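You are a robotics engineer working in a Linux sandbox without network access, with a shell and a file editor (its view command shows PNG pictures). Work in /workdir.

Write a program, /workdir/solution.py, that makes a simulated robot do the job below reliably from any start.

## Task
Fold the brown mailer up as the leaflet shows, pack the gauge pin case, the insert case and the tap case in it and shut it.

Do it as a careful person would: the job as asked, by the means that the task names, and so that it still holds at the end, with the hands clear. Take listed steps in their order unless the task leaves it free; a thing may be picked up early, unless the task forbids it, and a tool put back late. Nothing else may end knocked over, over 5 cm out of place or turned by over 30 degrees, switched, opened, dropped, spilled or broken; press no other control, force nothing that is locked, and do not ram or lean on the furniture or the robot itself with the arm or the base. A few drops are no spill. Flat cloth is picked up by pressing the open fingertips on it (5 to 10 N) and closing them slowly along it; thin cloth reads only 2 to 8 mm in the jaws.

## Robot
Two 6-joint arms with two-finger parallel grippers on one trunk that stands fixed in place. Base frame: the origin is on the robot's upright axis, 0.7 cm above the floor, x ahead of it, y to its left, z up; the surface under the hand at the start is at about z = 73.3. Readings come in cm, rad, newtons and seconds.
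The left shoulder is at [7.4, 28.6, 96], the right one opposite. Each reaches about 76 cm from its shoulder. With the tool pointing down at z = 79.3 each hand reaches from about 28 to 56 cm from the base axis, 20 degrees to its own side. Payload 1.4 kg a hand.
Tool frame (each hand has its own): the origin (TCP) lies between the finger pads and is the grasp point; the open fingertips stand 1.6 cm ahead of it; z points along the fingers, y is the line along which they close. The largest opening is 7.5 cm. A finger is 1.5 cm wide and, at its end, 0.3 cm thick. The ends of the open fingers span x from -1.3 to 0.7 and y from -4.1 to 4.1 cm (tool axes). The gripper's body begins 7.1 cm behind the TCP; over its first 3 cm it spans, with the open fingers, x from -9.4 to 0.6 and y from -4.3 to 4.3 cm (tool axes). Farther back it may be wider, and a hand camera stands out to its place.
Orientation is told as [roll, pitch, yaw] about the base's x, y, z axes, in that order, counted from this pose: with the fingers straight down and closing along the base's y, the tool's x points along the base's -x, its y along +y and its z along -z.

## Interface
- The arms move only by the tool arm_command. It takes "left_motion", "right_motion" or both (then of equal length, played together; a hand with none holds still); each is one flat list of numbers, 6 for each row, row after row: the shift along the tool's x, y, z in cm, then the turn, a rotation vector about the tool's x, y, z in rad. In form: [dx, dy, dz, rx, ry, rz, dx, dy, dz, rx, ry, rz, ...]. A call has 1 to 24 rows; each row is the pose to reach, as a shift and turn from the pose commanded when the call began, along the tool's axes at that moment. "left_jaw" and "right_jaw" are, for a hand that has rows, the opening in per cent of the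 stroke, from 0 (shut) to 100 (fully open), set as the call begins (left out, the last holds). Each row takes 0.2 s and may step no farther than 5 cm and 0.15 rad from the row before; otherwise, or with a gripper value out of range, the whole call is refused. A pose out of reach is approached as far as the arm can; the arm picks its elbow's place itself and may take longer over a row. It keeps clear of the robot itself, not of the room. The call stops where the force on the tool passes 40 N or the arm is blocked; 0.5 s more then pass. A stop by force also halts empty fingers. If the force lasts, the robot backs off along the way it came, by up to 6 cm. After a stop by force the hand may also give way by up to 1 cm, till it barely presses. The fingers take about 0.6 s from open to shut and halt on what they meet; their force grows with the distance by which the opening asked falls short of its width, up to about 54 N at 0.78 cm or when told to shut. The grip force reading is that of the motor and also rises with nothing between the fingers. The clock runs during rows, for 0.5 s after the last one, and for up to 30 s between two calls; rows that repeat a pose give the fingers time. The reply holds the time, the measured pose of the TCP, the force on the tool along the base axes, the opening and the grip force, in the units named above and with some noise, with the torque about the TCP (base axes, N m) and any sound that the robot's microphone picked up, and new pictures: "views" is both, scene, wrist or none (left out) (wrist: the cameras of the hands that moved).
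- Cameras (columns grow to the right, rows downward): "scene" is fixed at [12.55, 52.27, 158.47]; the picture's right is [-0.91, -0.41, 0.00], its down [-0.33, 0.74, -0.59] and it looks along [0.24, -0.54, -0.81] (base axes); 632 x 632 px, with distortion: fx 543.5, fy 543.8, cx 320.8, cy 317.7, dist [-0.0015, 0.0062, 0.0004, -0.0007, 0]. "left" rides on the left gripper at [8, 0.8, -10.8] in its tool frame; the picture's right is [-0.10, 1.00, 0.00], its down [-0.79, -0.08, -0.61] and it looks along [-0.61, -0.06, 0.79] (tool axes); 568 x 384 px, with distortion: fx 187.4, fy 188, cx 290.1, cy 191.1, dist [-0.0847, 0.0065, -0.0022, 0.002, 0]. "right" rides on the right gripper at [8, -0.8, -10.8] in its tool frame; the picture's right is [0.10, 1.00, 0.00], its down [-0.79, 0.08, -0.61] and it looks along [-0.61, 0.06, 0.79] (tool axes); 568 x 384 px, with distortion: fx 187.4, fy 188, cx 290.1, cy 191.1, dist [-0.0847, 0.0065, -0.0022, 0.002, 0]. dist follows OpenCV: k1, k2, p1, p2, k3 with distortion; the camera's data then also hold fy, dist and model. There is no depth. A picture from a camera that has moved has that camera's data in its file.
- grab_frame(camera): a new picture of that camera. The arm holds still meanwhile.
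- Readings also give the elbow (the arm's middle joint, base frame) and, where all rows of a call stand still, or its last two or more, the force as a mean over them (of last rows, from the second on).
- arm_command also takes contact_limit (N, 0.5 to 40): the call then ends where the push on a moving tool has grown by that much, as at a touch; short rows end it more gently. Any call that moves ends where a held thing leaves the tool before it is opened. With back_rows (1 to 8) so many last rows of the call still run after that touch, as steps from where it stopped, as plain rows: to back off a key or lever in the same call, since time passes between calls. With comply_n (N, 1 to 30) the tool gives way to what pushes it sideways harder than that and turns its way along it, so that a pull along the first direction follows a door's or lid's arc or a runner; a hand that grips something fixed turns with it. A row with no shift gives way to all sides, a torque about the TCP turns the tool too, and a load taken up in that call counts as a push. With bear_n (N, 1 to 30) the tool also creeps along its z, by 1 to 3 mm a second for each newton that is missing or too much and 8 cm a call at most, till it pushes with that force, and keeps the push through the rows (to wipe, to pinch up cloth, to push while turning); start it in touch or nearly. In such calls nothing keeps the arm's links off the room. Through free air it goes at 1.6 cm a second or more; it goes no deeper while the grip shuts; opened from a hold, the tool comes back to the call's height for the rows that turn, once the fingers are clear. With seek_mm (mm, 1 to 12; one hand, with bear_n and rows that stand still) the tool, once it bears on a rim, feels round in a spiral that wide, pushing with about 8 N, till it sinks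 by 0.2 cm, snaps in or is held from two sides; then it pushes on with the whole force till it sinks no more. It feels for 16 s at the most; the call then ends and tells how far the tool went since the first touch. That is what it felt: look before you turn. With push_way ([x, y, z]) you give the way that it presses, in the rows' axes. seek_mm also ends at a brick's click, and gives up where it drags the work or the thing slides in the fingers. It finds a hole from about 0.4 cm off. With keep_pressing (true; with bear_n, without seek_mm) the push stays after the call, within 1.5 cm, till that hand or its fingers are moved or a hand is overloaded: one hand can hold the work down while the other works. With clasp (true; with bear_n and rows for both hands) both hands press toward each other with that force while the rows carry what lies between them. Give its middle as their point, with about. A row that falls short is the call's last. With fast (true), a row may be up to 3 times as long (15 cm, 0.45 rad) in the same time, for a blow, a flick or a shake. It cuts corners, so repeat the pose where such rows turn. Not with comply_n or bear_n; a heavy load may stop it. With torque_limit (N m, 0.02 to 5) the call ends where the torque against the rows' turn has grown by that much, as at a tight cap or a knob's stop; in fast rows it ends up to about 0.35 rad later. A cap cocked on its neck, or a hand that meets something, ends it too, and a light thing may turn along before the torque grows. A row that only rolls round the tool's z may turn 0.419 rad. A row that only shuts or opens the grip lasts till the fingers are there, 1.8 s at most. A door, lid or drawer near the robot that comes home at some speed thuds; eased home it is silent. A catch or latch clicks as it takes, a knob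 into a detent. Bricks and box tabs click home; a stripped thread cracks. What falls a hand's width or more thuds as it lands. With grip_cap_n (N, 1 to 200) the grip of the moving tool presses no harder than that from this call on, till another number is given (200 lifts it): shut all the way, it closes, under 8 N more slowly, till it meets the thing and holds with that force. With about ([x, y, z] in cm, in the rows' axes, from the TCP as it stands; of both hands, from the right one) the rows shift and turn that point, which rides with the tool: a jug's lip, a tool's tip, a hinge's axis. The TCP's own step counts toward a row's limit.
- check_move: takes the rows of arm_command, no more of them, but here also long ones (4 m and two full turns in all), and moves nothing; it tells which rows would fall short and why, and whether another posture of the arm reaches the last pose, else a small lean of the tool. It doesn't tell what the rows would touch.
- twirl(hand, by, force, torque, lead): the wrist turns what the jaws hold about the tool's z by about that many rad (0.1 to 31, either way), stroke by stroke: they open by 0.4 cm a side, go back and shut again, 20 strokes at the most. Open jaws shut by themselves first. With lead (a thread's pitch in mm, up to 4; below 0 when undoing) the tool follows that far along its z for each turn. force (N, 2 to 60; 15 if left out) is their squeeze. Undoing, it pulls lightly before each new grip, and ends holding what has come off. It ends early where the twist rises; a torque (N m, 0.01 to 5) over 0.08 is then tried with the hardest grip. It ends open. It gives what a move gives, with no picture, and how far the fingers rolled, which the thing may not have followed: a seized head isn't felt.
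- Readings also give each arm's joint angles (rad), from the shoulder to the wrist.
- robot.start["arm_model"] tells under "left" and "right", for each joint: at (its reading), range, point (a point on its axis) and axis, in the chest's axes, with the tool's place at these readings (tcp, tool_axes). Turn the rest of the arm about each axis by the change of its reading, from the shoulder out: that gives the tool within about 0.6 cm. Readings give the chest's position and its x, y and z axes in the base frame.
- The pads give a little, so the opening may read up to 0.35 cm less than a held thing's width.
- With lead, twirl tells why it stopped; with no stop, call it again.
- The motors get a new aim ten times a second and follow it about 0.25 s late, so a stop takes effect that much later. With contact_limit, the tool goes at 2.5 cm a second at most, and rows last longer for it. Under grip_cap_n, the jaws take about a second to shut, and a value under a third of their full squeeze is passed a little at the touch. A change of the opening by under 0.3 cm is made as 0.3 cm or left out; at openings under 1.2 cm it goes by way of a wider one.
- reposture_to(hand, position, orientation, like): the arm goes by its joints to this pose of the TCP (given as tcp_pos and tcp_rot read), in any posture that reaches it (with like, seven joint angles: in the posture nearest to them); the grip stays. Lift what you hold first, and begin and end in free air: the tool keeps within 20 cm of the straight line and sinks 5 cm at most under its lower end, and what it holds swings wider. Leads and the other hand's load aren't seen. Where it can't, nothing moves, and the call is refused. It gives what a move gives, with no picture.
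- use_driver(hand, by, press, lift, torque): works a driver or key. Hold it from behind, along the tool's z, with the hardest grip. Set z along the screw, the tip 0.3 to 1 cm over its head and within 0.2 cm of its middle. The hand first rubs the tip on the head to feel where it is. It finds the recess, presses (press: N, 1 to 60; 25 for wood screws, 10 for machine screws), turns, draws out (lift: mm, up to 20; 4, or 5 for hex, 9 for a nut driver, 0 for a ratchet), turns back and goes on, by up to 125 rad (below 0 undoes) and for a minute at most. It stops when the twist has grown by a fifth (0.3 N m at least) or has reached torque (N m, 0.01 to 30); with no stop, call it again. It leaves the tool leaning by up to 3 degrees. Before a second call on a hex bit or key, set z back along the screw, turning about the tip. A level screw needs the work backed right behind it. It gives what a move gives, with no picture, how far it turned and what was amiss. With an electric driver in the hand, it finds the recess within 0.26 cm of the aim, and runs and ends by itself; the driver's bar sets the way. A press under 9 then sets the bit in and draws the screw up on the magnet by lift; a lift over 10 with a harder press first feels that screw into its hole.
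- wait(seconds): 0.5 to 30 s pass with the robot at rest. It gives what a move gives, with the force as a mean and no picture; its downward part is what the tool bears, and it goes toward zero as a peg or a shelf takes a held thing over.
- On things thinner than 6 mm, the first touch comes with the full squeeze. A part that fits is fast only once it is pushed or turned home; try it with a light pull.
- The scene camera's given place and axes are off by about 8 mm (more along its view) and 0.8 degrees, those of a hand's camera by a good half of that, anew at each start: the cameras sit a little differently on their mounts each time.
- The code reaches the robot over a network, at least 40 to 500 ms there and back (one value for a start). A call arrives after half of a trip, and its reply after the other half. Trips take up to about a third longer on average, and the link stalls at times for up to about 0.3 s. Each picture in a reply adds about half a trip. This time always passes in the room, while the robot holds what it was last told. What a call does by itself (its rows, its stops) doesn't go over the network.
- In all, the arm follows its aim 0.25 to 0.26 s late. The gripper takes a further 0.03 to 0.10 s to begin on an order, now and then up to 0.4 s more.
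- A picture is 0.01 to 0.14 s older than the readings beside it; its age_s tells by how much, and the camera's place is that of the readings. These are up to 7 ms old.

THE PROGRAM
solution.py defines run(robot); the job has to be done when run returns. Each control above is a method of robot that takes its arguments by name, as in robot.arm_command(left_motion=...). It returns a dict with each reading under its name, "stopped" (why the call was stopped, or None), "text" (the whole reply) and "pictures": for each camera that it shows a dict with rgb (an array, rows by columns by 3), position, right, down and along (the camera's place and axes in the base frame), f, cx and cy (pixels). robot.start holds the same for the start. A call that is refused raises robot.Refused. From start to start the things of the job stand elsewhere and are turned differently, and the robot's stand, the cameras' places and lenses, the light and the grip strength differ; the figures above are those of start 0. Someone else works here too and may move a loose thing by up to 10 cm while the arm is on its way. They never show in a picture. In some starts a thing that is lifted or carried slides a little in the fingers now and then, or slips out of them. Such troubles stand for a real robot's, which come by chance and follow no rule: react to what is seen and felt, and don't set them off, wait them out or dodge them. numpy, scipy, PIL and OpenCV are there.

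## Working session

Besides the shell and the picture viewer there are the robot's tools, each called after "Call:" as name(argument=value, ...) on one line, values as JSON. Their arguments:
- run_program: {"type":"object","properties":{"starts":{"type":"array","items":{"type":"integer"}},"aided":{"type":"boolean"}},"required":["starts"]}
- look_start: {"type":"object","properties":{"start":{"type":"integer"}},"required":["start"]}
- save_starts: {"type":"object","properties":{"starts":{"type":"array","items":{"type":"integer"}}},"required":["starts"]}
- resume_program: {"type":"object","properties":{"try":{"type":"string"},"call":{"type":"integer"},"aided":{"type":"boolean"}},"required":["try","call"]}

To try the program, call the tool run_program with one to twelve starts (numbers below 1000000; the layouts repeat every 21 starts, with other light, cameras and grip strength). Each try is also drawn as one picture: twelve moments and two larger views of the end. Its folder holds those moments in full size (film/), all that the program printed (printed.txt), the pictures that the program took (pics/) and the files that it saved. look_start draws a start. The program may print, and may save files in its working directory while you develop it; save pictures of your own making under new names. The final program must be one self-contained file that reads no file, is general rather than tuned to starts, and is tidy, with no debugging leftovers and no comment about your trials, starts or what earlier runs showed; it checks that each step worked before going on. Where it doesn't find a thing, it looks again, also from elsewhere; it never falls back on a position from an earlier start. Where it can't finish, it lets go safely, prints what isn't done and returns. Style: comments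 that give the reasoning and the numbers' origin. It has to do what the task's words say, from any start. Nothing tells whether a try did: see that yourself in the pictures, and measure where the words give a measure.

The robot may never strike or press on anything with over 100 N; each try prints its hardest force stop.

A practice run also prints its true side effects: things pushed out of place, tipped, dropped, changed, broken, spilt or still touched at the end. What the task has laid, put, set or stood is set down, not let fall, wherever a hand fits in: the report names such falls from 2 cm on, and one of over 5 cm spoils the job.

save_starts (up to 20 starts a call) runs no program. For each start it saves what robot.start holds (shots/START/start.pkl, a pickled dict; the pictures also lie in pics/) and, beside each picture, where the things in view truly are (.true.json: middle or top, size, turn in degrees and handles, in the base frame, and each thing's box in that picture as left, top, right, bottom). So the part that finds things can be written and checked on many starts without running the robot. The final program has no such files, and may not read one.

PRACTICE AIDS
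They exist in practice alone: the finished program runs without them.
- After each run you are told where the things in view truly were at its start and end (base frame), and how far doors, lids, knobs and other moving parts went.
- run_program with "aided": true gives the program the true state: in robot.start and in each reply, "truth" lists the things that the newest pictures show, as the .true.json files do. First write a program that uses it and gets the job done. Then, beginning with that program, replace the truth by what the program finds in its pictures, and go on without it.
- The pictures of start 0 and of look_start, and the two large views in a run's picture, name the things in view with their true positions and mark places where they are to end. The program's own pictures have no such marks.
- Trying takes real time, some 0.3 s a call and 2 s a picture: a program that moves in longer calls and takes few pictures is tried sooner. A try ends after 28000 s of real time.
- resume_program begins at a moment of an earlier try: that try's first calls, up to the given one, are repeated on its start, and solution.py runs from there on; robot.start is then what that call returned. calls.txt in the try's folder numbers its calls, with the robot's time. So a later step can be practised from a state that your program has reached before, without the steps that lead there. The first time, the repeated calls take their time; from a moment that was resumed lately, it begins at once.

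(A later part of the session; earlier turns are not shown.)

```bash
cd /workdir && cat src/f_walls.py dev/harness.py dev/x5.py dev/mk.py dev/rm.py dev/dry.py
```

```text
# ------------------------------------------------------------------ the front and back walls

# Let go after a fold, a crease keeps about 0.65 of what lay beyond its first 15 degrees.
ELASTIC, KEPT = 15.0, 0.65


def rest_after(angle):
    return KEPT * max(angle - ELASTIC, 0)


def crease_moment(angle, length):
    """What it takes (N cm) to fold a crease on at this angle; felt at the wrist on the front wall."""
    return length * np.interp(angle, (0, ELASTIC, 180), (0, 0.65, 1.8))


def expect_rest(cell, folded):
    cell.tracker.assume({name: max(rest_after(angle), cell.mailer.angles[name])
                         for name, angle in folded.angles.items() if angle > cell.mailer.angles[name] + 5}, 8)


def pry_keys(mailer, along, camera, lean, top=62):
    """Raises the front wall's free edge. One open finger presses the floor down near the crease,
    the other squeezes against the cut edge, and the hand rolls over the first."""
    outward, beside, inside = vec(0, -1, 0), vec(camera, 0, 0), 0.8

    def key(roll, press, outer, lift=0.0):
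        """outer is the part of the press that the outer finger bears."""
        angle = max(roll + np.degrees(np.arcsin(inside * sind(roll) / HEIGHT)), mailer.angles["front wall"])
        opening = inside * cosd(roll) + HEIGHT * cosd(angle - roll)
        half = opening / 2 * (cosd(roll) * outward + sind(roll) * UP)
        tip = vec(along, inside - HALF_DEPTH, lift + HALF_CARD + 0.25 * sind(max(roll, 0)) + 0.55 * sind(lean))
        fingers = cosd(lean) * (sind(roll) * outward - cosd(roll) * UP) - sind(lean) * beside
        return Key(mailer.pose(tip + half, fingers, beside, -press * UP, np.cross(half, UP) * (press - 2 * outer)),
                   opening + 0.9 * (roll < 0), mailer.bent({"front wall": angle}))

    # At -2.4 degrees one fingertip is on the card and the other on the bench. Both slide a little as
    # the jaws shut, which evens out their load. 22 N then keep the inner one from sliding on.
    return [key(-2.4, 0, 0, 1.5), key(-2.4, 0, 0), key(-2.4, 18, 6), key(0, 22, 0),
            *(key(roll, 22, -2.5) for roll in np.linspace(4, top, 5))]


def pry(cell, way):
    side = way.side
    keys = approach(cell, way)
    follow(cell, side, keys[1:3]); hand(cell,side,'press')
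    cell.grip(side, 0, grip_cap_n=16); hand(cell,side,f'squeeze {cell.reply[side+"_grasp_force"]}')
    follow(cell, side, keys[3:], 6); hand(cell,side,'top')
    snap(cell,'top',side)
    # Rolled back this far, the outer finger lets the wall spring back without pressing it down.
    cell.move({side: [keys[-3].pose]}, 8, {side: STROKE})
    withdraw(cell, side, 3)
    expect_rest(cell, keys[-1].mailer)


# Where the jaws pinch a long wall or its ear: how far along, and how steeply the fingers come in.
Grasp = namedtuple("Grasp", "panel along slant camera")


def grasp_pose(mailer, grasp, back=0.0, press=0.0, balance=0.0):
    """The hand on a wall. It presses the floor onto the bench `balance` in from that wall's crease."""
    s = 1 if "back" in grasp.panel else -1
    fingers = vec(-grasp.camera * cosd(grasp.slant), -s * sind(grasp.slant), 0)
    pose = mailer.pose(vec(grasp.along, s * (HALF_DEPTH + 3.4), 0) - back * fingers, fingers, (grasp.camera, 0, 0),
                       -press * UP, panel=grasp.panel)
    answer = mailer.point((np.clip(grasp.along, -9, 9), s * (HALF_DEPTH - balance), 0))
    return Pose(pose.p, pose.R, -press * UP, np.cross(answer - pose.p, -press * UP))


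def twist_keys(mailer, name, grasp, start, yielding=0, top=148):
    """Folds a pinched wall over, pressing down so that the bench takes the crease's moment."""
    keys = []
    for angle in np.linspace(start, top, 7):
        shape = mailer.bent({grasp.panel: -yielding * max(angle - 90, 0) / (top - 90), name: angle})
        keys.append(Key(grasp_pose(shape, grasp, 0, 6, crease_moment(angle, 19) / 6), 0.3, shape))
    shape = mailer.bent({name: 88})
    return keys + [Key(grasp_pose(shape, grasp, back), 2.6, shape) for back in (0, 4)]


def front_keys(mailer, along, slant, camera, least=30):
    grasp = Grasp("front wall", along, slant, camera)
    shape = mailer.bent({"front wall": max(mailer.angles["front wall"], least)})
    return [Key(grasp_pose(shape, grasp, back), 2.0, shape) for back in (4, 0)] \
        + twist_keys(mailer, "front wall", grasp, shape.angles["front wall"])


def pinch(cell, side):
    if cell.grip(side, 0, grip_cap_n=200) < 0.12:   # card reads 0.26
        withdraw(cell, side, 4, 2.6)
        raise Trouble(f"the {side} hand has missed the card")


def twist(cell, side, keys):
    follow(cell, side, keys[:-5], 6); hand(cell,side,'half'); snap(cell,'half',side)
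    follow(cell, side, keys[-5:-2], 6); hand(cell,side,'top'); snap(cell,'top',OTHER[side],side)
    cell.move({side: [shifted(key.pose, 0) for key in (keys[-4], keys[-2])]}, 7)
    withdraw(cell, side, 4, 2.6)
    cell.tracker.expect(keys[-1].mailer, 2)
    expect_rest(cell, keys[-3].mailer)


def raise_front_wall(cell):
    folds = ways(front_keys, slant=(75, 60, 90, 45), along=(-5, 5), camera=(-1, 1))
    angle = cell.mailer.angles["front wall"]
    if angle < 25:
        way = arrange(cell, ways(pry_keys, lean=(0, 12), along=(-5, 5), camera=(-1, 1)), folds)[0]; print('  pry',way.side,way.make.keywords)
        stand_by(cell, OTHER[way.side], way.make(cell.mailer))
        pry(cell, way)
        look(cell, shift=2, creases={"front wall": (0, 60)})
    else:
        way = arrange(cell, folds)[0]; print('  fold',way.side,way.make.keywords)
        stand_by(cell, OTHER[way.side], way.make(cell.mailer))
        keys = approach(cell, way)
        follow(cell, way.side, keys[1:2]); hand(cell,way.side,'in')
        pinch(cell, way.side)
        twist(cell, way.side, keys[2:])
        cell.tracker.assume({f"{side} front ear": -8 for side in SIDE}, 10)
        look(cell, shift=2, creases={"front wall": (angle - 5, 105)})
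    tell(cell,f'{cell.match:.2f}')


def front_grasp(holder, slant=60):
    """With the front wall toward the robot, each hand holds it at its own end and leans its own way."""
    return Grasp("front wall", -5.0 * SIDE[holder], slant, -SIDE[holder])


def back_keys(mailer, side, tilt, slant, yielding, holder_slant):
    """The holder tips the mailer up about its front crease, which gives the other hand room to pinch
    a back ear: the lid leaves nothing else to take that wall by. The ear may yield at the end."""
    grasp = Grasp(side + " back ear", -12.5 * SIDE[side], slant, -SIDE[side])
    rest, front = mailer.angles["back wall"], (0, -HALF_DEPTH, 0)
    start = max(tilt, rest)
    shown = mailer.tilted((start - rest, 0, 0), front)
    hold = grasp_pose(shown, front_grasp(OTHER[side], holder_slant))
    keys = [Key(grasp_pose(shown, grasp, back), 3.5, shown, hold) for back in (8, 0)]
    for share in (0.3, 0.6, 0.85):
        shape = mailer.bent({"back wall": rest + (start + 15 - rest) * share}).tilted(((start - rest) * (1 - share), 0, 0), front)
        keys.append(Key(grasp_pose(shape, grasp, 0, 1.5, 2 * HALF_DEPTH), 0.3, shape))
    return keys + twist_keys(mailer, "back wall", grasp, start + 15, yielding)


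def back_ways():
    return [way for side in SIDE for way in ways(partial(back_keys, side=side), [side], yielding=(30, 45), tilt=(40, 30, 50),
                                                 slant=(42,), holder_slant=(60, 45))]

import pickle,builtins,base64,traceback,zlib,time
np.set_printoptions(precision=2,suppress=True,linewidth=200)
OUT=open('out.txt','w')
def print(*a): builtins.print(*a,file=OUT,flush=True)
def short(n): return ''.join(w[0] for w in n.split()).upper() if n!='lid' else 'LID'
class Spy:
    def __init__(s,r): s.r=r; s.start=r.start; s.Refused=r.Refused; s.log=[dict(r.start)]; s.n=globals().get('CALL',0); s.cell=None; s.marks={}; s.T={}; s.eat(r.start)
    def eat(s,d):
        for t in d.get('truth') or []: s.T[t['name'].replace('brown mailer ','')]=dict(t,n=s.n)
    def __getattr__(s,name):
        def f(**k):
            d=getattr(s.r,name)(**k); s.n+=1; s.eat(d); e=dict(d); e['n']=s.n
            if name=='grab_frame': e={**{a:b for a,b in s.cell.reply.items() if a!='pictures'},**e}; e['x']=s.cell.tracker.x.copy(); e['P']=s.cell.tracker.P.astype(float)
            e['pictures']={n:{**p,'rgb':cv2.imencode('.jpg',p['rgb'][...,::-1],[1,96,cv2.IMWRITE_JPEG_SAMPLING_FACTOR,cv2.IMWRITE_JPEG_SAMPLING_FACTOR_444])[1]} for n,p in (d.get('pictures') or {}).items()}
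            s.log.append(e)
            odd=[l for l in d['text'].split('\n') if l and not l.startswith(('left_','right_','left j','right j','time','chest','stop','gripper_'))]
            if name=='arm_command' and (odd or d['stopped']): print('  !!',s.n,d['stopped'],*[o[:200] for o in odd])
            return d
        return f
import sys,types
sys.modules['solmod']=types.ModuleType('solmod'); Case.__module__='solmod'; sys.modules['solmod'].Case=Case
def mark(c,name):
    r,rep=c.robot,c.reply; r.marks[r.n]=zlib.compress(pickle.dumps(dict(arms={h:{k:(tuple(v) if isinstance(v,Pose) else v) for k,v in a.__dict__.items()} for h,a in c.arms.items()},
        tr={k:v for k,v in c.tracker.__dict__.items() if k not in('mailer','bench')},bench=c.bench.__dict__,cell={k:v for k,v in c.__dict__.items() if k not in('robot','reply','arms','tracker','bench')})))
    print('== MARK',r.n,name,'t',rep['time_s'],'cpu',round(time.process_time()))
def restore(c,blob):
    S=pickle.loads(zlib.decompress(blob))
    for h,a in S['arms'].items(): c.arms[h].__dict__.update({k:(Pose(*v) if isinstance(v,tuple) else v) for k,v in a.items()})
    c.tracker.__dict__.update(S['tr']); c.bench.__dict__.update(S['bench']); c.__dict__.update(S['cell']); c.tracker.refresh()
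def tell(c,tag=''):
    T=c.robot.T; m=T.get('brown mailer',{}); M=c.mailer
    print('  >>',c.robot.n,tag,M.p.round(1),round(np.degrees(M.place[2])),'|',*m.get('centre',[]),m.get('yaw'),m.get('tilt'),' '.join(f"{short(n)}={M.angles[n]:.0f}/{T.get(n,{}).get('now',np.nan):.0f}"+('?' if T.get(n,{}).get('n',-9)<c.robot.n-3 else '') for n in CREASES if abs(T.get(n,{}).get('now',0))>=3 or abs(M.angles[n])>=3))
def hand(c,h,tag=''):
    M=c.mailer; p=c.pose(h); g=c.arms[h].goal
    print('   ',c.robot.n,h[0],tag,'at',((p.p-M.p)@M.R).round(1),'err',((p.p-g.p)@M.R).round(1),np.degrees(turn_of(p.R@g.R.T)@M.R).round(0),'F',(c.arms[h].force@M.R).round(0),'T',(np.array(c.reply[h+'_torque'])@M.R*100).round(0),'w',c.arms[h].opening)
def snap(c,tag='',*cams):
    c.views(*(cams or ['scene'])); tell(c,tag)
def run(robot):
    global CELL
    spy=Spy(robot); CELL=c=spy.cell=Cell(spy)
    if 'STATE' in globals(): restore(c,base64.b64decode(STATE)); c.take(robot.start)
    try: main(c); mark(c,'end')
    except Exception: print(traceback.format_exc()[-900:])
    finally: pickle.dump(spy.log,open('log.pkl','wb')); pickle.dump(spy.marks,open('marks.pkl','wb'))
_fit=Tracker.fit
def _spyfit(t,views,*a,**k):
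    r=_fit(t,views,*a,**k)
    for v in views:
        if hasattr(v,'entry'): e=visible_edges(t.mailer,v); v.entry['edges']=(e.uv.astype(np.float32),e.silhouette)
    return r
Tracker.fit=_spyfit
_views=Cell.views
def _spyviews(c,*a):
    V=_views(c,*a)
    for v,e in zip(V,c.robot.log[-len(V):]): v.entry=e
    return V
Cell.views=_spyviews
def main(c):
    if 'STATE' not in globals():
        survey(c); tell(c,'survey'); print(c.bench.edge,'leaflet',c.obstacles['leaflet'][:,0].min(initial=99)-3)
        for n,k in c.cases.items(): t=c.robot.T.get(n,{}); print('  ',n,k.p,round(np.degrees(k.yaw)%180),t.get('centre'),t.get('yaw',0)%180)
        mark(c,'surveyed')
    raise_walls(c)
# usage: mk.py exp.py [run call]  -> solution.py = src + harness + exp (+ state of that mark)
import sys,glob,pickle,base64
s=''.join(open(f).read() for f in sorted(glob.glob('../src/[a-y]_*.py')))+open('harness.py').read()
if len(sys.argv)>2:
    r=sys.argv[2].split('_'); d=glob.glob(f'../runs/{int(r[0]):03d}_start'+(r[1] if r[1:] else '*'))[0]
    s+=f"CALL={sys.argv[3]}\nSTATE={base64.b64encode(pickle.load(open(d+'/marks.pkl','rb'))[int(sys.argv[3])])}\n"
open('../solution.py','w').write(s+open(sys.argv[1]).read())
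exec(open('env.py').read())
from common import load
d,T=load(3)
class R: start=d
c=Cell(R); c.bench.edge=20; c.bench.z=74
def why(side,keys,first=FINGER_BEADS):
    q,room=joints_for(side,*stacked(keys))
    print(' room',room, 'ease',ease(c,side,*stacked(keys)))
    for sp,k,qq in zip(swept(side,keys),keys,q):
        s=sp[first:]; D=np.c_[k.mailer.distance(s[:,:3]),s[:,2]-c.bench.z]-s[:,3:]; i,j=np.unravel_index(D.argmin(),D.shape)
        print('  ',np.degrees(qq).round(),round(D.min(),1),i+first,(NAMES+['bench'])[j],chest_gap(sp).round(1))
if 0:
  m=Mailer(vec(42,0,74.15),turn(np.radians(-90)*UP),{'back wall':42})
  for w in ways(partial(wall_keys, name='back wall', start=44, top=147),['left'], end=(-13,), slant=(48, 40), yielding=(30,)):
    why(w.side,w.make(m))
def show(tag,angles,options,xs=(34,38,42,46,50),ys=(-16,-8,0,8,16),yaws=range(-130,-9,10)):
    print(tag); print('    '+'   '.join([''.join('|' if w==-90 else ' ' for w in yaws)]*len(ys)))
    for x in xs:
        print(f'{x:3d} '+'   '.join(''.join('.' if r<0 else str(int(r)) for r in [max(joint_margin(c,w.side,w.make(Mailer(vec(x,y,74.15),turn(np.radians(a)*UP),angles))) for w in options) for a in yaws]) for y in ys))
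# kinematic dry run of solution.py with pictures rendered from the model: dry.py start
import runpy,sys,os,pickle,numpy as np
from common import load
d,T=load(int(sys.argv[1])); os.chdir('/workdir/tmp'); g={'__name__':'sol'}; exec(compile(open('/workdir/solution.py').read(),'solution.py','exec'),g); globals().update({k:v for k,v in g.items() if k!='print'})
class Dry:
    Refused=RuntimeError
    def __init__(s):
        s.start=s.d=d; m=T['brown mailer']; s.m=Mailer(vec(*m['centre']),turn(np.radians(m['yaw'])*UP)); s.c=Cell(s)
        if 'STATE' in g:
            restore(s.c,base64.b64decode(STATE)); s.m=s.c.mailer
        s.P={h:a.told for h,a in s.c.arms.items()}; s.start=s.arm_command()
    def arm_command(s,**k):
        e=s.d=dict(s.d,stopped=None,text=''); e['time_s']+=.5+.2*max([0]+[len(k.get(h+'_motion',[]))//6 for h in SIDE])
        if k: e['pictures']={}
        for h in SIDE:
            p,R=s.P[h][:2]
            if h+'_motion' in k:
                m=np.array(k[h+'_motion'][-6:]); Q=R@turn(m[3:]); p,R=p-TIP*R[:,2]+R@m[:3]+TIP*Q[:,2],Q; s.P[h]=Pose(p,R)
            q=joints_for(h,p,R)[0]; q=np.clip(np.delete(e[h+'_joint angles'],2),q-LAG,q+LAG); p,R=chain(h,q)[:2]
            e[h+'_joint angles']=np.insert(q,2,0); e[h+'_tcp_pos']=p-TIP*R[:,2]; e[h+'_tcp_rot']=Rotation.from_matrix(R@FINGERS_DOWN).as_euler('xyz')
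            if h+'_jaw' in k: e[h+'_gripper_width']=max(.26,k[h+'_jaw']*.075)
        return e
    def wait(s,**k): return s.d
    def grab_frame(s,camera):
        if hasattr(g['CELL'],'free'): s.m=g['CELL'].mailer; s.c.tracker=g['CELL'].tracker
        v=View(camera,d['pictures'][camera]); v.q=np.delete(s.d.get(camera+'_joint angles',np.zeros(7)),2); s.c.tracker.aim(v)
        uv=np.stack(np.meshgrid(np.arange(.5,v.light.shape[1],2),np.arange(.5,v.light.shape[0],2)),-1)
        hit=np.isfinite(card_depth(s.m,v.p,v.rays(uv).reshape(-1,3))).reshape(uv.shape[:2]); im=cv2.resize(np.uint8(np.where(hit[...,None],[180,155,120],[165,165,165])),None,fx=2,fy=2)
        if camera in SIDE:
            a=chain(camera,v.q+s.c.tracker.offset(camera))
            for sg in (1,-1): cv2.fillConvexPoly(im,cv2.convexHull(np.int32(16*v.project(a.p+((vec((0.55,0.03,0),(0.55,0.2,0),(0.6,0.65,-2.4),(-2.8,0,-2.4),(-0.7,0,-0.15))+[0,s.d[camera+'_gripper_width']/2,0])*[1,sg,1])@a.R.T))),(30,30,30),cv2.LINE_AA,4)
        return dict(pictures={camera:{**d['pictures'][camera],'rgb':im}},text='',stopped=None)
def real(t):
    v=t.view('scene',d['pictures']['scene'],np.vstack([arm_beads(h,np.delete(d[h+'_joint angles'],2),7.5)+[0,0,0,2] for h in SIDE])); return v
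def rw(t,h):
    k=t.posture[h]; t.posture[h]=np.delete(d[h+'_joint angles'],2); v=t.view(h,d['pictures'][h],np.vstack([arm_beads(h,np.delete(d[h+'_joint angles'],2),7.5) for h in SIDE])); t.posture[h]=k; return v
_e,_l=g['find_bench_edge'],g['find_leaflet']
g['find_bench_edge']=lambda t,V:_e(t,[real(t)]+[rw(t,h) for h in SIDE]); g['find_leaflet']=lambda c,v:_l(c,real(c.tracker))
def fc(c,V,n):
    if n not in c.cases: c.cases[n]=Case(vec(*T[n]['centre'][:2],c.bench.z),np.radians(T[n]['yaw'])) if n in T else Case(vec(45,45 if 'ins' in n else -45,c.bench.z),0)
    c.obstacles[n]=case_beads(n,c.cases[n]); return True
g['find_case']=fc
run(Dry())
```

```bash
cd /workdir && cat src/b_vision.py
```

```text
# ------------------------------------------------------------------ pictures

GRID = 4   # every fourth pixel is enough to compare areas


def sample(image, uv):
    """The image at the pixels uv (..., 2); zero beyond its border."""
    flat = np.clip(uv, -9, 3000).astype(np.float32).reshape(-1, 2)
    count = len(flat)
    rows = np.resize(flat, (count // 1024 + 1, 1024, 2))
    values = cv2.remap(image, rows, None, cv2.INTER_LINEAR)
    return values.reshape((-1,) + image.shape[2:])[:count].reshape(uv.shape[:-1] + image.shape[2:])


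class View:
    """One picture, its camera, and how much each pixel looks like card."""

    def __init__(self, name, picture, grey=None):
        self.name, self.rgb = name, picture["rgb"]
        self.p = np.array(picture["position"], float)
        self.R = axes(picture["along"], picture["right"])
        self.f = vec(picture["f"], picture.get("fy", picture["f"]))
        self.centre = vec(picture["cx"], picture["cy"])
        self.dist = np.array(picture.get("dist", np.zeros(5)), float)
        logs = np.log(cv2.GaussianBlur(self.rgb.astype(np.float32), (0, 0), 0.8) + 8)
        self.light = logs.mean(-1)
        tint = logs[..., :2] - logs[..., 1:]
        self.grey = self.commonest_tint(tint) if grey is None else grey
        self.red, self.yellow = np.moveaxis(tint - self.grey, -1, 0)
        # Against the grey bench, card has 0.2 to 0.7 more log(red / blue), whatever the light.
        self.card = np.clip((self.red + self.yellow) / 0.33, 0, 1) * (self.red > -0.15)
        rows, columns = self.light.shape
        self.pixels = np.stack(np.meshgrid(np.arange(0, columns, GRID), np.arange(0, rows, GRID)), -1)

    def commonest_tint(self, tint):
        """The camera's colour cast: the bench is the commonest bright, nearly grey thing."""
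        pale = tint[(self.light > 4.7) & (norm(tint) < 0.16)]
        if len(pale) < 500:
            return np.zeros(2, np.float32)
        grey = np.median(pale, 0)
        for _ in range(3):
            grey = np.median(pale[norm(pale - grey) <= np.median(norm(pale - grey))], 0)
        return grey

    def project(self, points):
        local = (points - self.p) @ self.R
        x, y = np.moveaxis(local[..., :2] / np.maximum(local[..., 2:], 0.05), -1, 0)
        k1, k2, p1, p2, _ = self.dist
        r2 = np.minimum(x * x + y * y, 9)
        gain = 1 + k1 * r2 + k2 * r2 * r2 + np.clip(2 * p1 * y + 2 * p2 * x, -0.1, 0.1)
        return np.stack([x * gain + p2 * r2, y * gain + p1 * r2], -1) * self.f + self.centre

    def rays(self, uv):
        flat = ((uv - self.centre) / self.f).reshape(-1, 1, 2)
        xy = cv2.undistortPointsIter(flat, np.eye(3), self.dist, None, None, (cv2.TERM_CRITERIA_COUNT, 12, 0))
        return unit(np.c_[xy[:, 0], np.ones(len(xy))] @ self.R.T).reshape(uv.shape[:-1] + (3,))

    def on_level(self, rays, z):
        """Where rays meet the level z; very far off if they don't."""
        return self.p + rays * ((z - self.p[2]) / np.minimum(rays[..., 2:], -1e-3))

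    def mask_out(self, spheres, bench):
        """Marks what the robot hides, and weighs each pixel: +1 card, -1 no card, 0 unknown."""
        self.grid = self.rays(self.pixels)
        offset = spheres[:, :3] - self.p
        far, radius = norm(offset), spheres[:, 3] + 0.4 + 0.012 * norm(offset)
        seen = (far > radius + 0.5) & (offset @ self.R[:, 2] > 1)
        limit = np.sqrt(1 - (radius[seen] / far[seen]) ** 2)
        self.clear = np.float32(~(self.grid @ unit(offset[seen]).T > limit).any(-1))
        vote = np.clip(4 * self.card[::GRID, ::GRID] - 2, -1, 1)
        # Beyond the bench much is brown: the floor, pallets, the leaflet's drawings.
        vote[(vote > 0) & ~bench.holds(self.on_level(self.grid, bench.z))] *= 0.1
        self.vote = vote * self.clear * (self.light[::GRID, ::GRID] > 3.3)


def outline_samples():
    """Points every 6 mm along the cut edges and creases: place, outward normal, panel, is-crease."""
    rows = []
    for index, (name, panel) in enumerate(PANELS.items()):
        children = [k for k, child in enumerate(PANELS.values()) if child.parent == name]
        for a, b in zip(panel.outline, np.roll(panel.outline, -1, 0)):
            along = unit(b - a)
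            outward = np.cross(along, UP)
            for at in np.arange(0.3, norm(b - a) - 0.15, 0.6):
                point = a + along * at
                x, y, _ = np.int32((point + 0.3 * outward) * 10 + 300)
                if not PANEL_MASKS[children, y, x].any():
                    rows.append((*point, *outward, index, abs(point @ panel.outward - panel.crease) < 0.01))
    rows = np.array(rows)
    return rows[:, :3], rows[:, 3:6], rows[:, 6].astype(int), rows[:, 7] > 0


def carried_by(crease):
    """Which panels swing with a crease."""
    def hangs_on(name):
        return name == crease or (name is not None and hangs_on(PANELS[name].parent))
    return np.array([hangs_on(name) for name in NAMES])


EDGE_POINT, EDGE_OUT, EDGE_PANEL, EDGE_IS_CREASE = outline_samples()
FACE_POINT, FACE_PANEL = (EDGE_POINT - 0.4 * EDGE_OUT)[::2], EDGE_PANEL[::2]
CARRIED = {name: carried_by(name) for name in CREASES}
EVERY_PANEL = np.ones(len(NAMES), bool)


def card_depth(mailer, origin, rays, panels=EVERY_PANEL):
    """How far each ray goes before it meets one of the panels."""
    depth = np.full(len(rays), np.inf)
    for k in np.flatnonzero(panels):
        start, way = (origin - mailer.origins[k]) @ mailer.axes[k], rays @ mailer.axes[k]
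        far = -start[2] / (way[:, 2] + 1e-12)
        x, y = np.clip((start[:2] + way[:, :2] * far[:, None]) * 10 + 300.5, 0, 599).astype(int).T
        depth = np.where(PANEL_MASKS[k, y, x] & (far > 0) & (far < depth), far, depth)
    return depth


Edges = namedtuple("Edges", "point uv normal across panel silhouette")


def visible_edges(mailer, view, panels=EVERY_PANEL):
    """The mailer's edges as a camera should see them."""
    angle = np.array([0] + [mailer.angles[name] for name in CREASES])[EDGE_PANEL]
    keep = panels[EDGE_PANEL] & (~EDGE_IS_CREASE | (abs(angle) > 30))
    panel = EDGE_PANEL[keep]
    M = mailer.axes[panel]
    point = mailer.spread(EDGE_POINT[keep], panel)
    outward = np.einsum("nij,nj->ni", M, EDGE_OUT[keep])
    face, along, sight = M[:, :, 2], np.cross(M[:, :, 2], outward), unit(point - view.p)
    across = unit(np.cross(along, sight))
    across *= np.sign((across * outward).sum(-1, keepdims=True))
    # A cut edge shows by its outer corner, a crease where the card's near face ends.
    corner = np.where(EDGE_IS_CREASE[keep], -(face * sight).sum(-1), (face * across).sum(-1))
    far = norm(point - view.p)
    depth = card_depth(mailer, view.p, np.r_[sight, unit(point + 0.55 * across - view.p)])
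    point = point + HALF_CARD * np.sign(corner)[:, None] * face
    uv = view.project(point)
    tangent = view.project(point + 0.05 * along) - uv
    normal = unit(tangent[:, ::-1] * [1, -1])
    normal *= np.sign(((view.project(point + 0.05 * across) - uv) * normal).sum(-1, keepdims=True))
    seen = (depth[:len(far)] > far - 0.25) & (sample(view.clear, uv / GRID) > 0.99) & (sight @ view.R[:, 2] > 0.4)
    return Edges(*(part[seen] for part in (point, uv, normal, across, panel, np.isinf(depth[len(far):]))))


def edge_strength(view, edges, reach):
    """How much like the expected edge the picture looks, pixel by pixel across each edge."""
    steps = np.arange(-reach - 1, reach + 2)
    line = edges.uv[:, None] + steps[:, None] * edges.normal[:, None]
    aside = 2.0 * edges.normal[:, None, ::-1] * [1, -1]
    uv = np.stack([line - aside, line, line + aside])
    card, light = sample(view.card, uv).mean(0), sample(view.light, uv).mean(0)
    clear = sample(view.clear, uv / GRID).min(0) > 0.99
    colour = (card[:, :-2] - card[:, 2:]) / 0.3 * edges.silhouette[:, None]
    shade = abs(light[:, :-2] - light[:, 2:]) / 0.2
    # Where the colour changes it alone counts: flutes and shadows make false steps in the shade.
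    strength = np.where(colour.max(1, keepdims=True, initial=0) > 0.7, colour, shade)
    return strength * (clear[:, :-2] & clear[:, 2:])


def fingertip_pixel(view, pose, opening, sign):
    """Where one fingertip's corner shows: the best match of a dark wedge near its nominal place."""
    wedge = vec((0.55, 0.03, 0), (0.55, 0.2, 0), (0.6, 0.65, -2.4), (-2.8, 0, -2.4), (-0.7, 0, -0.15))
    uv = view.project(pose.p + ((wedge + [0, opening / 2, 0]) * [1, sign, 1]) @ pose.R.T)
    zoom, half, reach = 4, 8, 18
    template = np.ones((2 * half * zoom + 1,) * 2, np.float32)
    cv2.fillConvexPoly(template, cv2.convexHull(np.int32(np.round((uv - uv[0] + half) * zoom))), 0)
    ticks = np.arange(-(half + reach) * zoom, (half + reach) * zoom + 1) / zoom
    patch = sample(np.exp(view.light), uv[0] + np.stack(np.meshgrid(ticks, ticks), -1))
    match = cv2.matchTemplate(patch, cv2.GaussianBlur(template, (0, 0), zoom), cv2.TM_CCOEFF_NORMED)
    _, score, _, at = cv2.minMaxLoc(match)
    return uv[0] + np.array(at) / zoom - reach, score


# ------------------------------------------------------------------ keeping track

class Bench:
    """The work top: its height, its near edge (x = edge + slope * y), and its free depth."""

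    def __init__(self):
        self.z, self.edge, self.slope, self.depth = 74.0, 15.0, 0.0, 65.0

    def inward(self, points):
        return points[..., 0] - self.edge - self.slope * points[..., 1]

    def holds(self, points):
        return (self.inward(points) > 1) & (self.inward(points) < self.depth) & (abs(points[..., 1]) < 65)


def spans(**sizes):
    ends = np.cumsum(list(sizes.values()))
    return {name: np.arange(end - size, end) for (name, size), end in zip(sizes.items(), ends)}


class Tracker:
    """A Kalman filter over all that the pictures can tell.

    It holds each arm's joint offsets (a steady part, and one that drifts with the posture), how
    each camera sits, the bench's height, and the mailer's pose and crease angles.
    """

    AT = spans(left_offset=6, left_drift=6, left_mount=6, right_offset=6, right_drift=6, right_mount=6,
               scene=6, bench=1, place=3, lift=3, creases=len(CREASES))
    DRIFT = np.radians(vec(0.12, 0.15, 0.15, 0.25, 0.25, 0.3))

    def __init__(self, start, poses):
        self.bench = Bench()
        self.grey, self.given, self.posture = {}, {}, {}
        for name, picture in start["pictures"].items():
            view = View(name, picture)
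            p, R = poses[name][:2] if name in SIDE else (np.zeros(3), np.eye(3))
            self.given[name] = ((view.p - p) @ R, R.T @ view.R)
        # The spreads are those that the robot's description names.
        arm = np.r_[np.radians([0.7, 0.7, 0.7, 1.8, 1.8, 1.8]), self.DRIFT, [0.5] * 3, [0.007] * 3]
        spread = np.r_[arm, arm, [1.0] * 3, [0.014] * 3, 1.0, np.full(6 + len(CREASES), 0.002)]
        self.x = np.zeros(len(spread))
        self.x[self.AT["bench"]] = self.bench.z
        self.P = np.diag(spread ** 2)
        self.refresh()

    def part(self, name):
        return self.x[self.AT[name]]

    def offset(self, side):
        """True joint angles minus their readings."""
        return self.part(side + "_offset") + self.part(side + "_drift")

    def refresh(self):
        (x, y, yaw), (lift, roll, pitch) = self.part("place"), self.part("lift")
        self.bench.z = self.part("bench")[0]
        self.mailer = Mailer(vec(x, y, self.bench.z + HALF_CARD + lift), turn([roll, pitch, 0]) @ turn(yaw * UP),
                             dict(zip(CREASES, np.degrees(self.part("creases")))))

    def reset(self, index, value, spread):
        self.x[index] = value
        self.P[index, :] = self.P[:, index] = 0
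        self.P[index, index] = np.square(spread)
        self.refresh()

    def crease_index(self, name):
        return self.AT["creases"][CREASES.index(name)]

    def assume(self, angles, spread=3.0):
        for name, angle in angles.items():
            self.reset(self.crease_index(name), np.radians(angle), np.radians(spread))

    def expect(self, mailer, spread):
        """Sets the floor's pose. Off the bench, its height and tilt are uncertain too."""
        lift = np.r_[mailer.p[2] - self.bench.z - HALF_CARD, turn_of(mailer.R @ turn(-mailer.place[2] * UP))[:2]]
        aloft = norm(lift * [1, 20, 20]) > 0.8
        self.reset(self.AT["place"], mailer.place, spread * vec(1, 1, 0.08))
        self.reset(self.AT["lift"], lift * aloft, vec(0.8, 0.06, 0.06) * aloft + 0.002)

    def moved_to(self, side, q):
        """The drift is forgotten over about a radian of joint travel."""
        keep = np.exp(-norm(q - self.posture.get(side, q)))
        at = self.AT[side + "_drift"]
        self.posture[side] = q
        self.x[at] *= keep
        self.P[at, :] *= keep
        self.P[:, at] *= keep
        self.P[at, at] += (1 - keep ** 2) * self.DRIFT ** 2

    def aim(self, view):
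        """Puts a view's camera where it is believed to be. Returns the state's entries that move
        it, and for each the twist (turn, shift of the origin) that it gives the camera."""
        p, R = self.given[view.name]
        if view.name in SIDE:
            arm = chain(view.name, view.q + self.offset(view.name))
            error, pivot, M = self.part(view.name + "_mount"), arm.p, arm.R
            view.p = pivot + M @ turn(error[3:]) @ (p + error[:3])
        else:
            error, M = self.part("scene"), np.eye(3)
            view.p = pivot = p + error[:3]
        view.R = M @ turn(error[3:]) @ R
        twists = np.r_[np.c_[np.zeros((3, 3)), M.T], np.c_[M.T, np.cross(pivot, M.T)]]
        if view.name not in SIDE:
            return self.AT["scene"], twists
        joints = np.c_[arm.axes, np.cross(arm.points, arm.axes)]
        return np.concatenate([self.AT[view.name + k] for k in ("_offset", "_drift", "_mount")]), \
            np.r_[joints, joints, twists]

    def view(self, name, picture, spheres):
        view = View(name, picture, self.grey.get(name))
        view.q = self.posture.get(name)
        self.aim(view)
        view.mask_out(spheres, self.bench)
        return view

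    def find_fingertips(self, view, opening):
        """The open fingertips, a known way apart, show where the camera sits on its hand."""
        self.aim(view)
        arm = chain(view.name, view.q + self.offset(view.name))
        found, scores = zip(*(fingertip_pixel(view, arm, opening, sign) for sign in (1, -1)))
        if min(scores) < 0.8:
            return None
        corners = arm.p + vec((0.55, opening / 2 + 0.07, 0), (0.55, -opening / 2 - 0.07, 0)) @ arm.R.T
        off_ray = [np.eye(3) - np.outer(ray, ray) for ray in view.rays(np.array(found))]
        camera = np.linalg.solve(sum(off_ray), sum(M @ corner for M, corner in zip(off_ray, corners)))
        return self.part(view.name + "_mount")[:3] + (camera - view.p) @ arm.R

    def search_place(self, views, shift, swing, panels=EVERY_PANEL):
        """Slides and turns the mailer by up to so much, till its panels show as card in all views."""
        mailer, rng = self.mailer, np.random.default_rng(0)
        points = mailer.spread(FACE_POINT, FACE_PANEL)[panels[FACE_PANEL]] - mailer.p
        span = vec(shift, shift, swing)
        tries = np.r_[np.zeros((1, 3)), rng.uniform(-1, 1, (int(200 + 40 * shift ** 2 * swing), 3)) * span]
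        for scatter in (1.2, 0.6, 0.3, 0):
            moved = points @ turn(tries[:, 2:] * UP).transpose(0, 2, 1) + mailer.p + (tries * [1, 1, 0])[:, None]
            votes = np.hstack([sample(view.vote, view.project(moved) / GRID) for view in views])
            # Bench where card should be speaks clearly; card may be any panel, so it counts less.
            score = np.minimum(votes, 0.25 * votes).sum(-1) - np.square(tries / span).sum(-1)
            best = tries[np.argsort(-score)[:12]]
            tries = np.r_[best, np.repeat(best, 25, 0) + rng.normal(0, scatter, (300, 3)) * [1, 1, 0.08]]
        self.x[self.AT["place"]] += best[0]
        self.refresh()

    def scan_crease(self, views, creases, low, high):
        """Sets creases (all to one angle) so that what they carry agrees best with the pictures."""
        moving = CARRIED[creases[0]]
        angles = np.arange(low, high + 1, 3.0)
        scores = np.zeros(len(angles))
        shapes = [self.mailer.bent(dict.fromkeys(creases, angle)) for angle in angles]
        corners = np.concatenate([shape.point(PANELS[name].outline, name)
                                  for shape in shapes[::4] + shapes[-1:] for name in np.array(NAMES)[moving]])
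        for view in views:
            rays, vote = view.rays(view.pixels).reshape(-1, 3), view.vote.ravel()
            middle = unit(unit(corners - view.p).mean(0))
            near = (vote != 0) & (rays @ middle > (unit(corners - view.p) @ middle).min() - 0.005)
            rays, vote = rays[near], vote[near]
            free = np.isinf(card_depth(self.mailer, view.p, rays, ~moving))
            cell = (GRID * norm(corners - view.p).mean() / view.f[0]) ** 2
            for k, shape in enumerate(shapes):
                scores[k] += cell * vote[free][np.isfinite(card_depth(shape, view.p, rays[free], moving))].sum()
                strength = edge_strength(view, visible_edges(shape, view, moving), 2).max(1, initial=0)
                scores[k] += 0.6 * (np.minimum(strength, 1) - 0.5).sum()
        self.scores = angles, scores
        self.assume(dict.fromkeys(creases, angles[np.argmax(scores)]), 4.0)

    def fit(self, views, reaches=(0.8, 0.5, 0.3, 0.25)):
        """Pulls the whole state to the edges found within so many cm of the expected ones.
        Returns the share of the outline that was found."""
        prior, known = self.x.copy(), np.linalg.inv(self.P)
        for reach in reaches:
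            H, g = known.copy(), known @ (prior - self.x)
            matched, expected = 0, 1
            for view in views:
                index, twists = self.aim(view)
                edges = visible_edges(self.mailer, view)
                if len(edges.uv) < 5:
                    continue
                miss, found = self.edge_misses(view, edges, reach)
                # Each edge point's motion across its line of sight, for each entry of the state.
                lever = np.c_[np.cross(edges.point, edges.across), edges.across]
                J = np.zeros((len(miss), len(self.x)))
                J[:, index] = -lever @ twists.T
                self.fill_mailer_columns(J, edges)
                # Neighbouring points err alike, so each counts as a ninth of a measurement.
                error = np.hypot(0.05, 0.5 * norm(edges.point - view.p) / view.f[0]) * np.where(edges.silhouette, 1, 2)
                weight = found / (1 + (miss / np.maximum(reach / 3, error)) ** 2) / (3 * error) ** 2
                H += J.T @ (J * weight[:, None])
                g += J.T @ (weight * miss)
                matched += (found & edges.silhouette & (abs(miss) < 0.2)).sum()
                expected += edges.silhouette.sum()
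            self.x += np.linalg.solve(H, g)
            self.refresh()
        self.P = np.linalg.inv(H)
        for view in views:
            self.aim(view)
        return matched / expected

    @staticmethod
    def edge_misses(view, edges, reach):
        """How far (cm) across each expected edge the best real one lies, and whether there is one."""
        scale = ((view.project(edges.point + 0.05 * edges.across) - edges.uv) * edges.normal).sum(-1) / 0.05
        limit = np.clip(reach * scale, 2.5, 30)
        steps = np.arange(-int(limit.max()) - 1, int(limit.max()) + 2)
        strength = edge_strength(view, edges, steps[-1])
        at = np.argmax(strength * np.maximum(1 - 0.5 * (steps / limit[:, None]) ** 2, 0) * (abs(steps) <= limit[:, None]), 1)
        rows, at = np.arange(len(at)), np.clip(at, 1, len(steps) - 2)
        before, peak, after = (strength[rows, at + k] for k in (-1, 0, 1))
        fraction = np.clip((after - before) / np.maximum(4 * peak - 2 * before - 2 * after, 1e-3), -1, 1)
        return (steps[at] + fraction) / scale, peak > 0.5

    def fill_mailer_columns(self, J, edges):
        mailer = self.mailer
        moment = np.cross(edges.point - mailer.p, edges.across)
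        J[:, self.AT["bench"]] = edges.across[:, 2:]
        J[:, self.AT["place"]] = np.c_[edges.across[:, :2], moment[:, 2]]
        J[:, self.AT["lift"]] = np.c_[edges.across[:, 2], moment[:, :2]]
        for name in CREASES:
            panel = PANELS[name]
            axis = mailer.frames[name][1] @ vec(panel.outward[1], -panel.outward[0], 0)
            on = CARRIED[name][edges.panel]
            arm = edges.point[on] - mailer.point(panel.outward * panel.crease, name)
            J[on, self.crease_index(name)] = np.cross(arm, edges.across[on]) @ axis
```

```bash
cd /workdir && cat src/d_survey.py dev/env.py dev/out.sh dev/pics.py dev/zoom.py; ls runs | tail -8; ls start0/pics
```

```text
# ------------------------------------------------------------------ finding things

PLAN = np.stack(np.meshgrid(np.arange(0, 96.0), np.arange(-70, 71.0), indexing="ij"), -1)


def from_above(tracker, views, paint, height=0.0):
    """A plan of the bench at 1 cm a cell: the mean over the views of paint(view), where they see it."""
    points = np.dstack([PLAN, np.full(PLAN.shape[:2], tracker.bench.z + height)])
    total, count = 0.0, 0.5
    for view in views:
        tracker.aim(view)
        uv = view.project(points)
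        seen = sample(view.clear, uv / GRID) * (unit(points - view.p) @ view.R[:, 2] > 0.4)
        total, count = total + seen * sample(np.float32(paint(view)), uv), count + seen
    return np.float32(total / count)


def find_blank(tracker, views):
    """x, y and yaw of the flat blank: its outline is tried at every place and turn."""
    plan = from_above(tracker, views, lambda view: 2 * view.card * (view.light > 4.4) - 1)
    found = []
    for yaw in np.radians(np.arange(0, 360, 3)):
        shape = np.zeros((71, 71), np.float32)
        for panel in PANELS.values():
            cv2.fillPoly(shape, [np.int32(np.round((panel.outline @ turn(yaw * UP).T)[:, 1::-1] + 35))], 1)
        match = cv2.filter2D(plan, -1, 2 * shape - cv2.dilate(shape, np.ones((7, 7))), borderType=cv2.BORDER_CONSTANT)
        found.append((match.max(), *PLAN.reshape(-1, 2)[match.argmax()], yaw))
    return max(found)[1:]


def find_bench_edge(tracker, views):
    """The near edge is the line along which all views get darker toward the robot.
    Lines on the floor show at a different place in each view."""
    y = np.arange(-40, 41.0)
    edge, slope = (grid.reshape(-1, 1) for grid in np.meshgrid(np.arange(12, 46, 0.5), np.arange(-0.3, 0.3, 0.015)))
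    line = np.stack(np.broadcast_arrays(edge + slope * y, y, tracker.bench.z), -1)
    step = 0.0
    for view in views:
        tracker.aim(view)
        behind, before = view.project(line + [1, 0, 0]), view.project(line - [1, 0, 0])
        seen = sample(view.clear, before / GRID) * (sample(view.vote, behind / GRID) < -0.9)
        seen *= (sample(view.light, behind) > 4.6) & (unit(line - view.p) @ view.R[:, 2] > 0.4)
        step += (seen * np.clip(sample(view.light, behind) - sample(view.light, before) - 0.08, -0.2, 0.2)).sum(1)
    tracker.bench.edge, tracker.bench.slope = edge[step.argmax(), 0], slope[step.argmax(), 0]


def mailer_mask(mailer, view):
    """1 where a view shows the mailer, with a margin of a few pixels."""
    hit = np.isfinite(card_depth(mailer, view.p, view.rays(view.pixels).reshape(-1, 3)))
    coarse = cv2.dilate(np.float32(hit).reshape(view.clear.shape), np.ones((3, 3)))
    return cv2.resize(coarse, view.light.shape[::-1])


def find_leaflet(cell, view):
    """The bench is smooth, so the leaflet is the largest patch of lines behind the blank."""
    lines = abs(cv2.GaussianBlur(view.light, (0, 0), 0.8) - cv2.GaussianBlur(view.light, (0, 0), 3)) > 0.025
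    plan = from_above(cell.tracker, [view], lambda _: cv2.blur(np.float32(lines), (5, 5))) > 0.25
    spots = np.dstack([PLAN, np.full(PLAN.shape[:2], cell.bench.z)])
    plan &= cell.bench.holds(PLAN) & (cell.bench.inward(PLAN) > 30) & (cell.mailer.distance(spots).min(-1) > 2)
    count, labels = cv2.connectedComponents(np.uint8(plan))
    sizes = np.bincount(labels[plan], minlength=count)
    sheet = np.zeros(plan.shape, np.uint8)
    if sizes.max() > 110:   # more than a case covers
        cv2.fillConvexPoly(sheet, cv2.convexHull(np.argwhere(labels == sizes.argmax())[:, ::-1]), 1)
    sheet = np.maximum.accumulate(sheet, 0)
    cell.free = cell.bench.holds(PLAN + [2, 0]) & (cv2.dilate(sheet, np.ones((3, 3))) == 0)
    rim = spots[(sheet > cv2.erode(sheet, np.ones((3, 3)))) & (PLAN.sum(-1) % 3 == 0) & (PLAN[..., 0] < 85)]
    cell.obstacles["leaflet"] = beads(rim + [3, 0, 0], rim + [8, 0, 24], 6, 3.0).reshape(-1, 4)


# Each case's size, and how much a pixel has its colour (about 1): green, orange and purple.
Kind = namedtuple("Kind", "size tint")
CASES = {"gauge pin case": Kind(vec(7.4, 4.4, 1.7), lambda view: -view.red / 0.32),
         "insert case": Kind(vec(9.8, 4.0, 1.6), lambda view: view.red / 0.3),
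         "tap case": Kind(vec(10.4, 2.6, 1.6), lambda view: -view.yellow / 0.4)}
Case = namedtuple("Case", "p yaw")   # p is the middle of its underside


def case_beads(name, case):
    length, width, height = CASES[name].size
    local = np.vstack([beads((0.9 - length / 2, y, height / 2), (length / 2 - 0.9, y, height / 2), 6, 1.0)
                       for y in (0.9 - width / 2, width / 2 - 0.9)])
    return np.c_[case.p + local[:, :3] @ turn(case.yaw * UP).T, local[:, 3]]


def find_case(cell, views, name):
    """Fits a case's outline to where its colour shows most. False if it isn't seen well."""
    (length, width, height), tint = CASES[name]
    paints = {}
    for view in views:
        cell.tracker.aim(view)
        # Card is a little red too, so over the mailer only what is redder than that counts.
        paint = tint(view) - (name == "insert case") * mailer_mask(cell.mailer, view)
        paints[view] = np.float32(np.clip(paint, 0, 1) * (view.light > 3.2))
    plan = from_above(cell.tracker, views, lambda view: cv2.blur(paints[view] ** 2, (5, 5)), height / 2)
    near = PLAN.reshape(-1, 2)[cv2.GaussianBlur(plan * cell.free, (0, 0), 2.5).argmax()]
    in_box = (abs((vec(*near, 0) - cell.mailer.p) @ cell.mailer.R)[:2] < (HALF_WIDTH, HALF_DEPTH)).all()
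    level = cell.bench.z + 2 * HALF_CARD * in_box
    ticks = [(vec(t * length, s * width / 2, 0), vec(0, s, 0)) for t in np.linspace(-0.42, 0.42, 9) for s in (-1, 1)]
    ticks += [(vec(s * length / 2, t * width, 0), vec(s, 0, 0)) for t in np.linspace(-0.3, 0.3, 5) for s in (-1, 1)]
    rng = np.random.default_rng(0)
    tries = vec(*near, 0) + rng.uniform(-1, 1, (2500, 3)) * [4, 4, np.pi / 2]
    for gap in (1.0, 0.6, 0.4, 0.25):
        point, outward = (np.array(part) @ turn(tries[:, 2:] * UP).transpose(0, 2, 1) for part in zip(*ticks))
        point += tries[:, None] * [1, 1, 0] + level * UP
        score, weight = 0.0, 8.0
        for view in views:
            # The outline runs along the foot of the sides that face the camera, else along their top.
            facing = dot(outward, view.p - point)[..., None] > 0
            edge = point + height * UP * ~facing
            inner, outer = view.project(edge + 0.2 * (facing * UP - outward)), view.project(edge + gap * outward)
            seen = sample(view.clear, inner / GRID) * sample(view.clear, outer / GRID)
            score += (seen * (sample(paints[view], inner) - sample(paints[view], outer))).sum(-1)
            weight += seen.sum(-1)
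        order = np.argsort(-score)[:12]
        best, match = tries[order], (score / weight)[order[0]]
        tries = np.r_[best, np.repeat(best, 30, 0) + rng.normal(0, gap / 3, (360, 3)) * [1, 1, 0.2]]
    cell.match = match
    if match > 0.2:
        cell.cases[name] = Case(vec(*best[0, :2], level), best[0, 2])
        cell.obstacles[name] = case_beads(name, cell.cases[name])
    return match > 0.2


def survey(cell):
    """Finds the flat blank, and uses it as a chart to measure the errors of arms and cameras."""
    tracker = cell.tracker
    for side in sorted(SIDE, key=lambda side: -SIDE[side] * cell.pose(side).p[1]):
        cell.travel(side, Pose(*chain(side, PARKED)[:2]), STROKE)
    rounds = [cell.views()]
    tracker.grey = {view.name: view.grey for view in rounds[0]}
    for z, x, tip in (((0, -0.3, -1), (0, 1, 0), (38, 12, 12)), ((0.7, -0.4, -1), (0, 1, 0), (34, 12, 14)),
                      ((0.3, -0.8, -1), (-1, 0, 0), (40, 11, 12)), ((0.3, -0.2, -1), (-1, 0.6, 0), (44, 12, 9))):
        for side, s in SIDE.items():
            flip = vec(1, s, 1)
            cell.travel(side, Pose(tip * flip + cell.bench.z * UP, axes(z * flip, x * flip)))
        rounds.append(cell.views(*SIDE))
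    for k, side in enumerate(SIDE):
        mounts = [tracker.find_fingertips(views[k], cell.arms[side].opening) for views in rounds]
        mounts = [mount for mount in mounts if mount is not None]
        if mounts:
            tracker.reset(tracker.AT[side + "_mount"][:3], np.median(mounts, 0), 0.06)
    every = sum(rounds, [])
    tracker.reset(tracker.AT["place"], find_blank(tracker, every), [2, 2, 0.1])
    for views in rounds:
        for view in views[:2]:
            tracker.moved_to(view.name, view.q)
        tracker.fit(views, WIDE)
    find_bench_edge(tracker, every)
    find_leaflet(cell, rounds[0][2])
    for name in CASES:
        find_case(cell, every, name)


WIDE = (2.5, 1.5, 1.0, 0.6, 0.4, 0.25, 0.25)


def look(cell, *cameras, shift=0.4, creases=None):
    """Brings the mailer's state up to date. It may have slid by `shift`, and each of `creases`
    may lie anywhere in its (low, high). Where it isn't there, it is sought farther afield."""
    tracker, creases = cell.tracker, creases or {}
    steady = ~np.any([~EVERY_PANEL] + [CARRIED[name] for name in creases], 0)
    views = cell.views(*cameras)
    before, results = (tracker.x, tracker.P), []
    for reach, swing in ((shift, 0.1 * shift), (13, 0.8)):
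        tracker.x, tracker.P = before[0].copy(), before[1].copy()
        if reach >= 1:
            tracker.search_place(views, reach, swing, steady)
        tracker.reset(tracker.AT["place"], tracker.part("place"), min(reach, 2) * vec(1, 1, 0.08))
        for name, (low, high) in creases.items():
            tracker.scan_crease(views, [name] + [name.replace("wall top", "inner wall")] * ("top" in name), low, high)
        results.append((tracker.fit(views, WIDE[1 + (reach < 1):]), tracker.x, tracker.P))
        if results[-1][0] > 0.6:
            break
        views += [cell.views(name)[0] for name in tracker.given if name not in [view.name for view in views]]
    cell.match, tracker.x, tracker.P = max(results, key=lambda result: result[0])
    tracker.refresh()
    return views
import pickle,glob,sys,time,os
from PIL import Image
for f in sorted(glob.glob('/workdir/src/[a-y]_*.py')): exec(compile(open(f).read(),f,'exec'))
np.set_printoptions(precision=2,suppress=True,linewidth=200)
def rq(d,h): return np.delete(d[h+'_joint angles'],2)
def rpose(d,h):
    R=Rotation.from_euler('xyz',d[h+'_tcp_rot']).as_matrix()@np.diag([-1.,1,-1]); return Pose(d[h+'_tcp_pos']+TIP*R[:,2],R)
def mkviews(t,d):
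    for h in SIDE: t.moved_to(h,rq(d,h))
    sp=np.vstack([arm_beads(h,rq(d,h)+t.offset(h),d[h+'_gripper_width']) for h in SIDE])
    return [t.view(n,p,sp) for n,p in d.get('pictures',{}).items()]
def overlay(m,v,mask=True):
    im=(255*(v.rgb/255)**.8).astype('uint8')
    if mask: im[::GRID,::GRID][v.clear<.5]=(0,160,255)
    e=visible_edges(m,v)
    for u,s in zip(e.uv,e.silhouette): cv2.circle(im,tuple(np.round(u).astype(int)),1,(255,0,0) if s else (0,0,255),-1)
    return im
def sheet(ims,cols,f='/workdir/tmp/a.png'):
    w=max(i.shape[1] for i in ims); rows=[ims[k:k+cols] for k in range(0,len(ims),cols)]
    W=Image.new('RGB',(w*cols,sum(max(i.shape[0] for i in r) for r in rows))); y=0
    for r in rows:
        for k,i in enumerate(r): W.paste(Image.fromarray(i),(k*w,y))
        y+=max(i.shape[0] for i in r)
    W.save(f)
cd /workdir; n=$(ls runs | tail -1 | cut -c1-3); for d in runs/${n}_*; do echo $d; tail -${1:-70} $d/out.txt; done; date
# usage: pics.py run[_start] cols scale n n n ...  (call numbers; suffix o = overlay of the state believed after that look)
exec(open('env.py').read())
r=sys.argv[1].split('_'); d=glob.glob(f'../runs/{int(r[0]):03d}_start'+(r[1] if r[1:] else '*'))[0]; L=pickle.load(open(d+'/log.pkl','rb')); ims=[]; k=float(sys.argv[3])
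for a in sys.argv[4:]:
    e=[e for e in L if e.get('n')==int(a)][0]
    for n,p in e['pictures'].items():
        im=cv2.imdecode(p['rgb'],1)[...,::-1]; im=(255*(im/255)**.8).astype('uint8')
        for u,s in zip(*e.get('edges',((),()))): cv2.circle(im,tuple(np.round(u).astype(int)),0 if n=='scene' else 1,(255,0,0) if s else (0,0,255),-1)
        if n=='scene':
            v=View(n,{**p,'rgb':im}); x=e['x'][Tracker.AT['place']]; u=v.project(vec(x[0],x[1],79)); h=v.f[0]/norm(v.p-vec(x[0],x[1],79))*21; z=192/h
            im=cv2.warpAffine(im,np.array([[z,0,284-z*u[0]],[0,z,192-z*u[1]]]),(568,384),flags=cv2.INTER_CUBIC)
        im=cv2.resize(im,None,fx=k,fy=k,interpolation=cv2.INTER_AREA); cv2.putText(im,a+n[0],(3,14),0,.5,(255,255,0)); ims.append(im)
sheet(ims,int(sys.argv[2]))
# usage: zoom.py run cols n n n  (crop round the fingertips)
exec(open('env.py').read())
r=sys.argv[1].split('_'); d=glob.glob(f'../runs/{int(r[0]):03d}_start'+(r[1] if r[1:] else '*'))[0]; L=pickle.load(open(d+'/log.pkl','rb')); ims=[]
for a in sys.argv[3:]:
    e=[e for e in L if e.get('n')==int(a)][0]
    for n,p in e['pictures'].items():
        im=cv2.imdecode(p['rgb'],1)[...,::-1]; im=(255*(im/255)**.7).astype('uint8')
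        im=cv2.resize(im[130:260,195:385],None,fx=2.6,fy=2.6,interpolation=cv2.INTER_CUBIC); cv2.putText(im,a+n[0],(3,14),0,.5,(255,255,0)); ims.append(im)
sheet(ims,int(sys.argv[2]))
019_start3
020_start14
020_start3
021_start3
022_start3
023_start3
024_start14
024_start3
000_left.json
000_left.png
000_right.json
000_right.png
000_scene.json
000_scene.png
```

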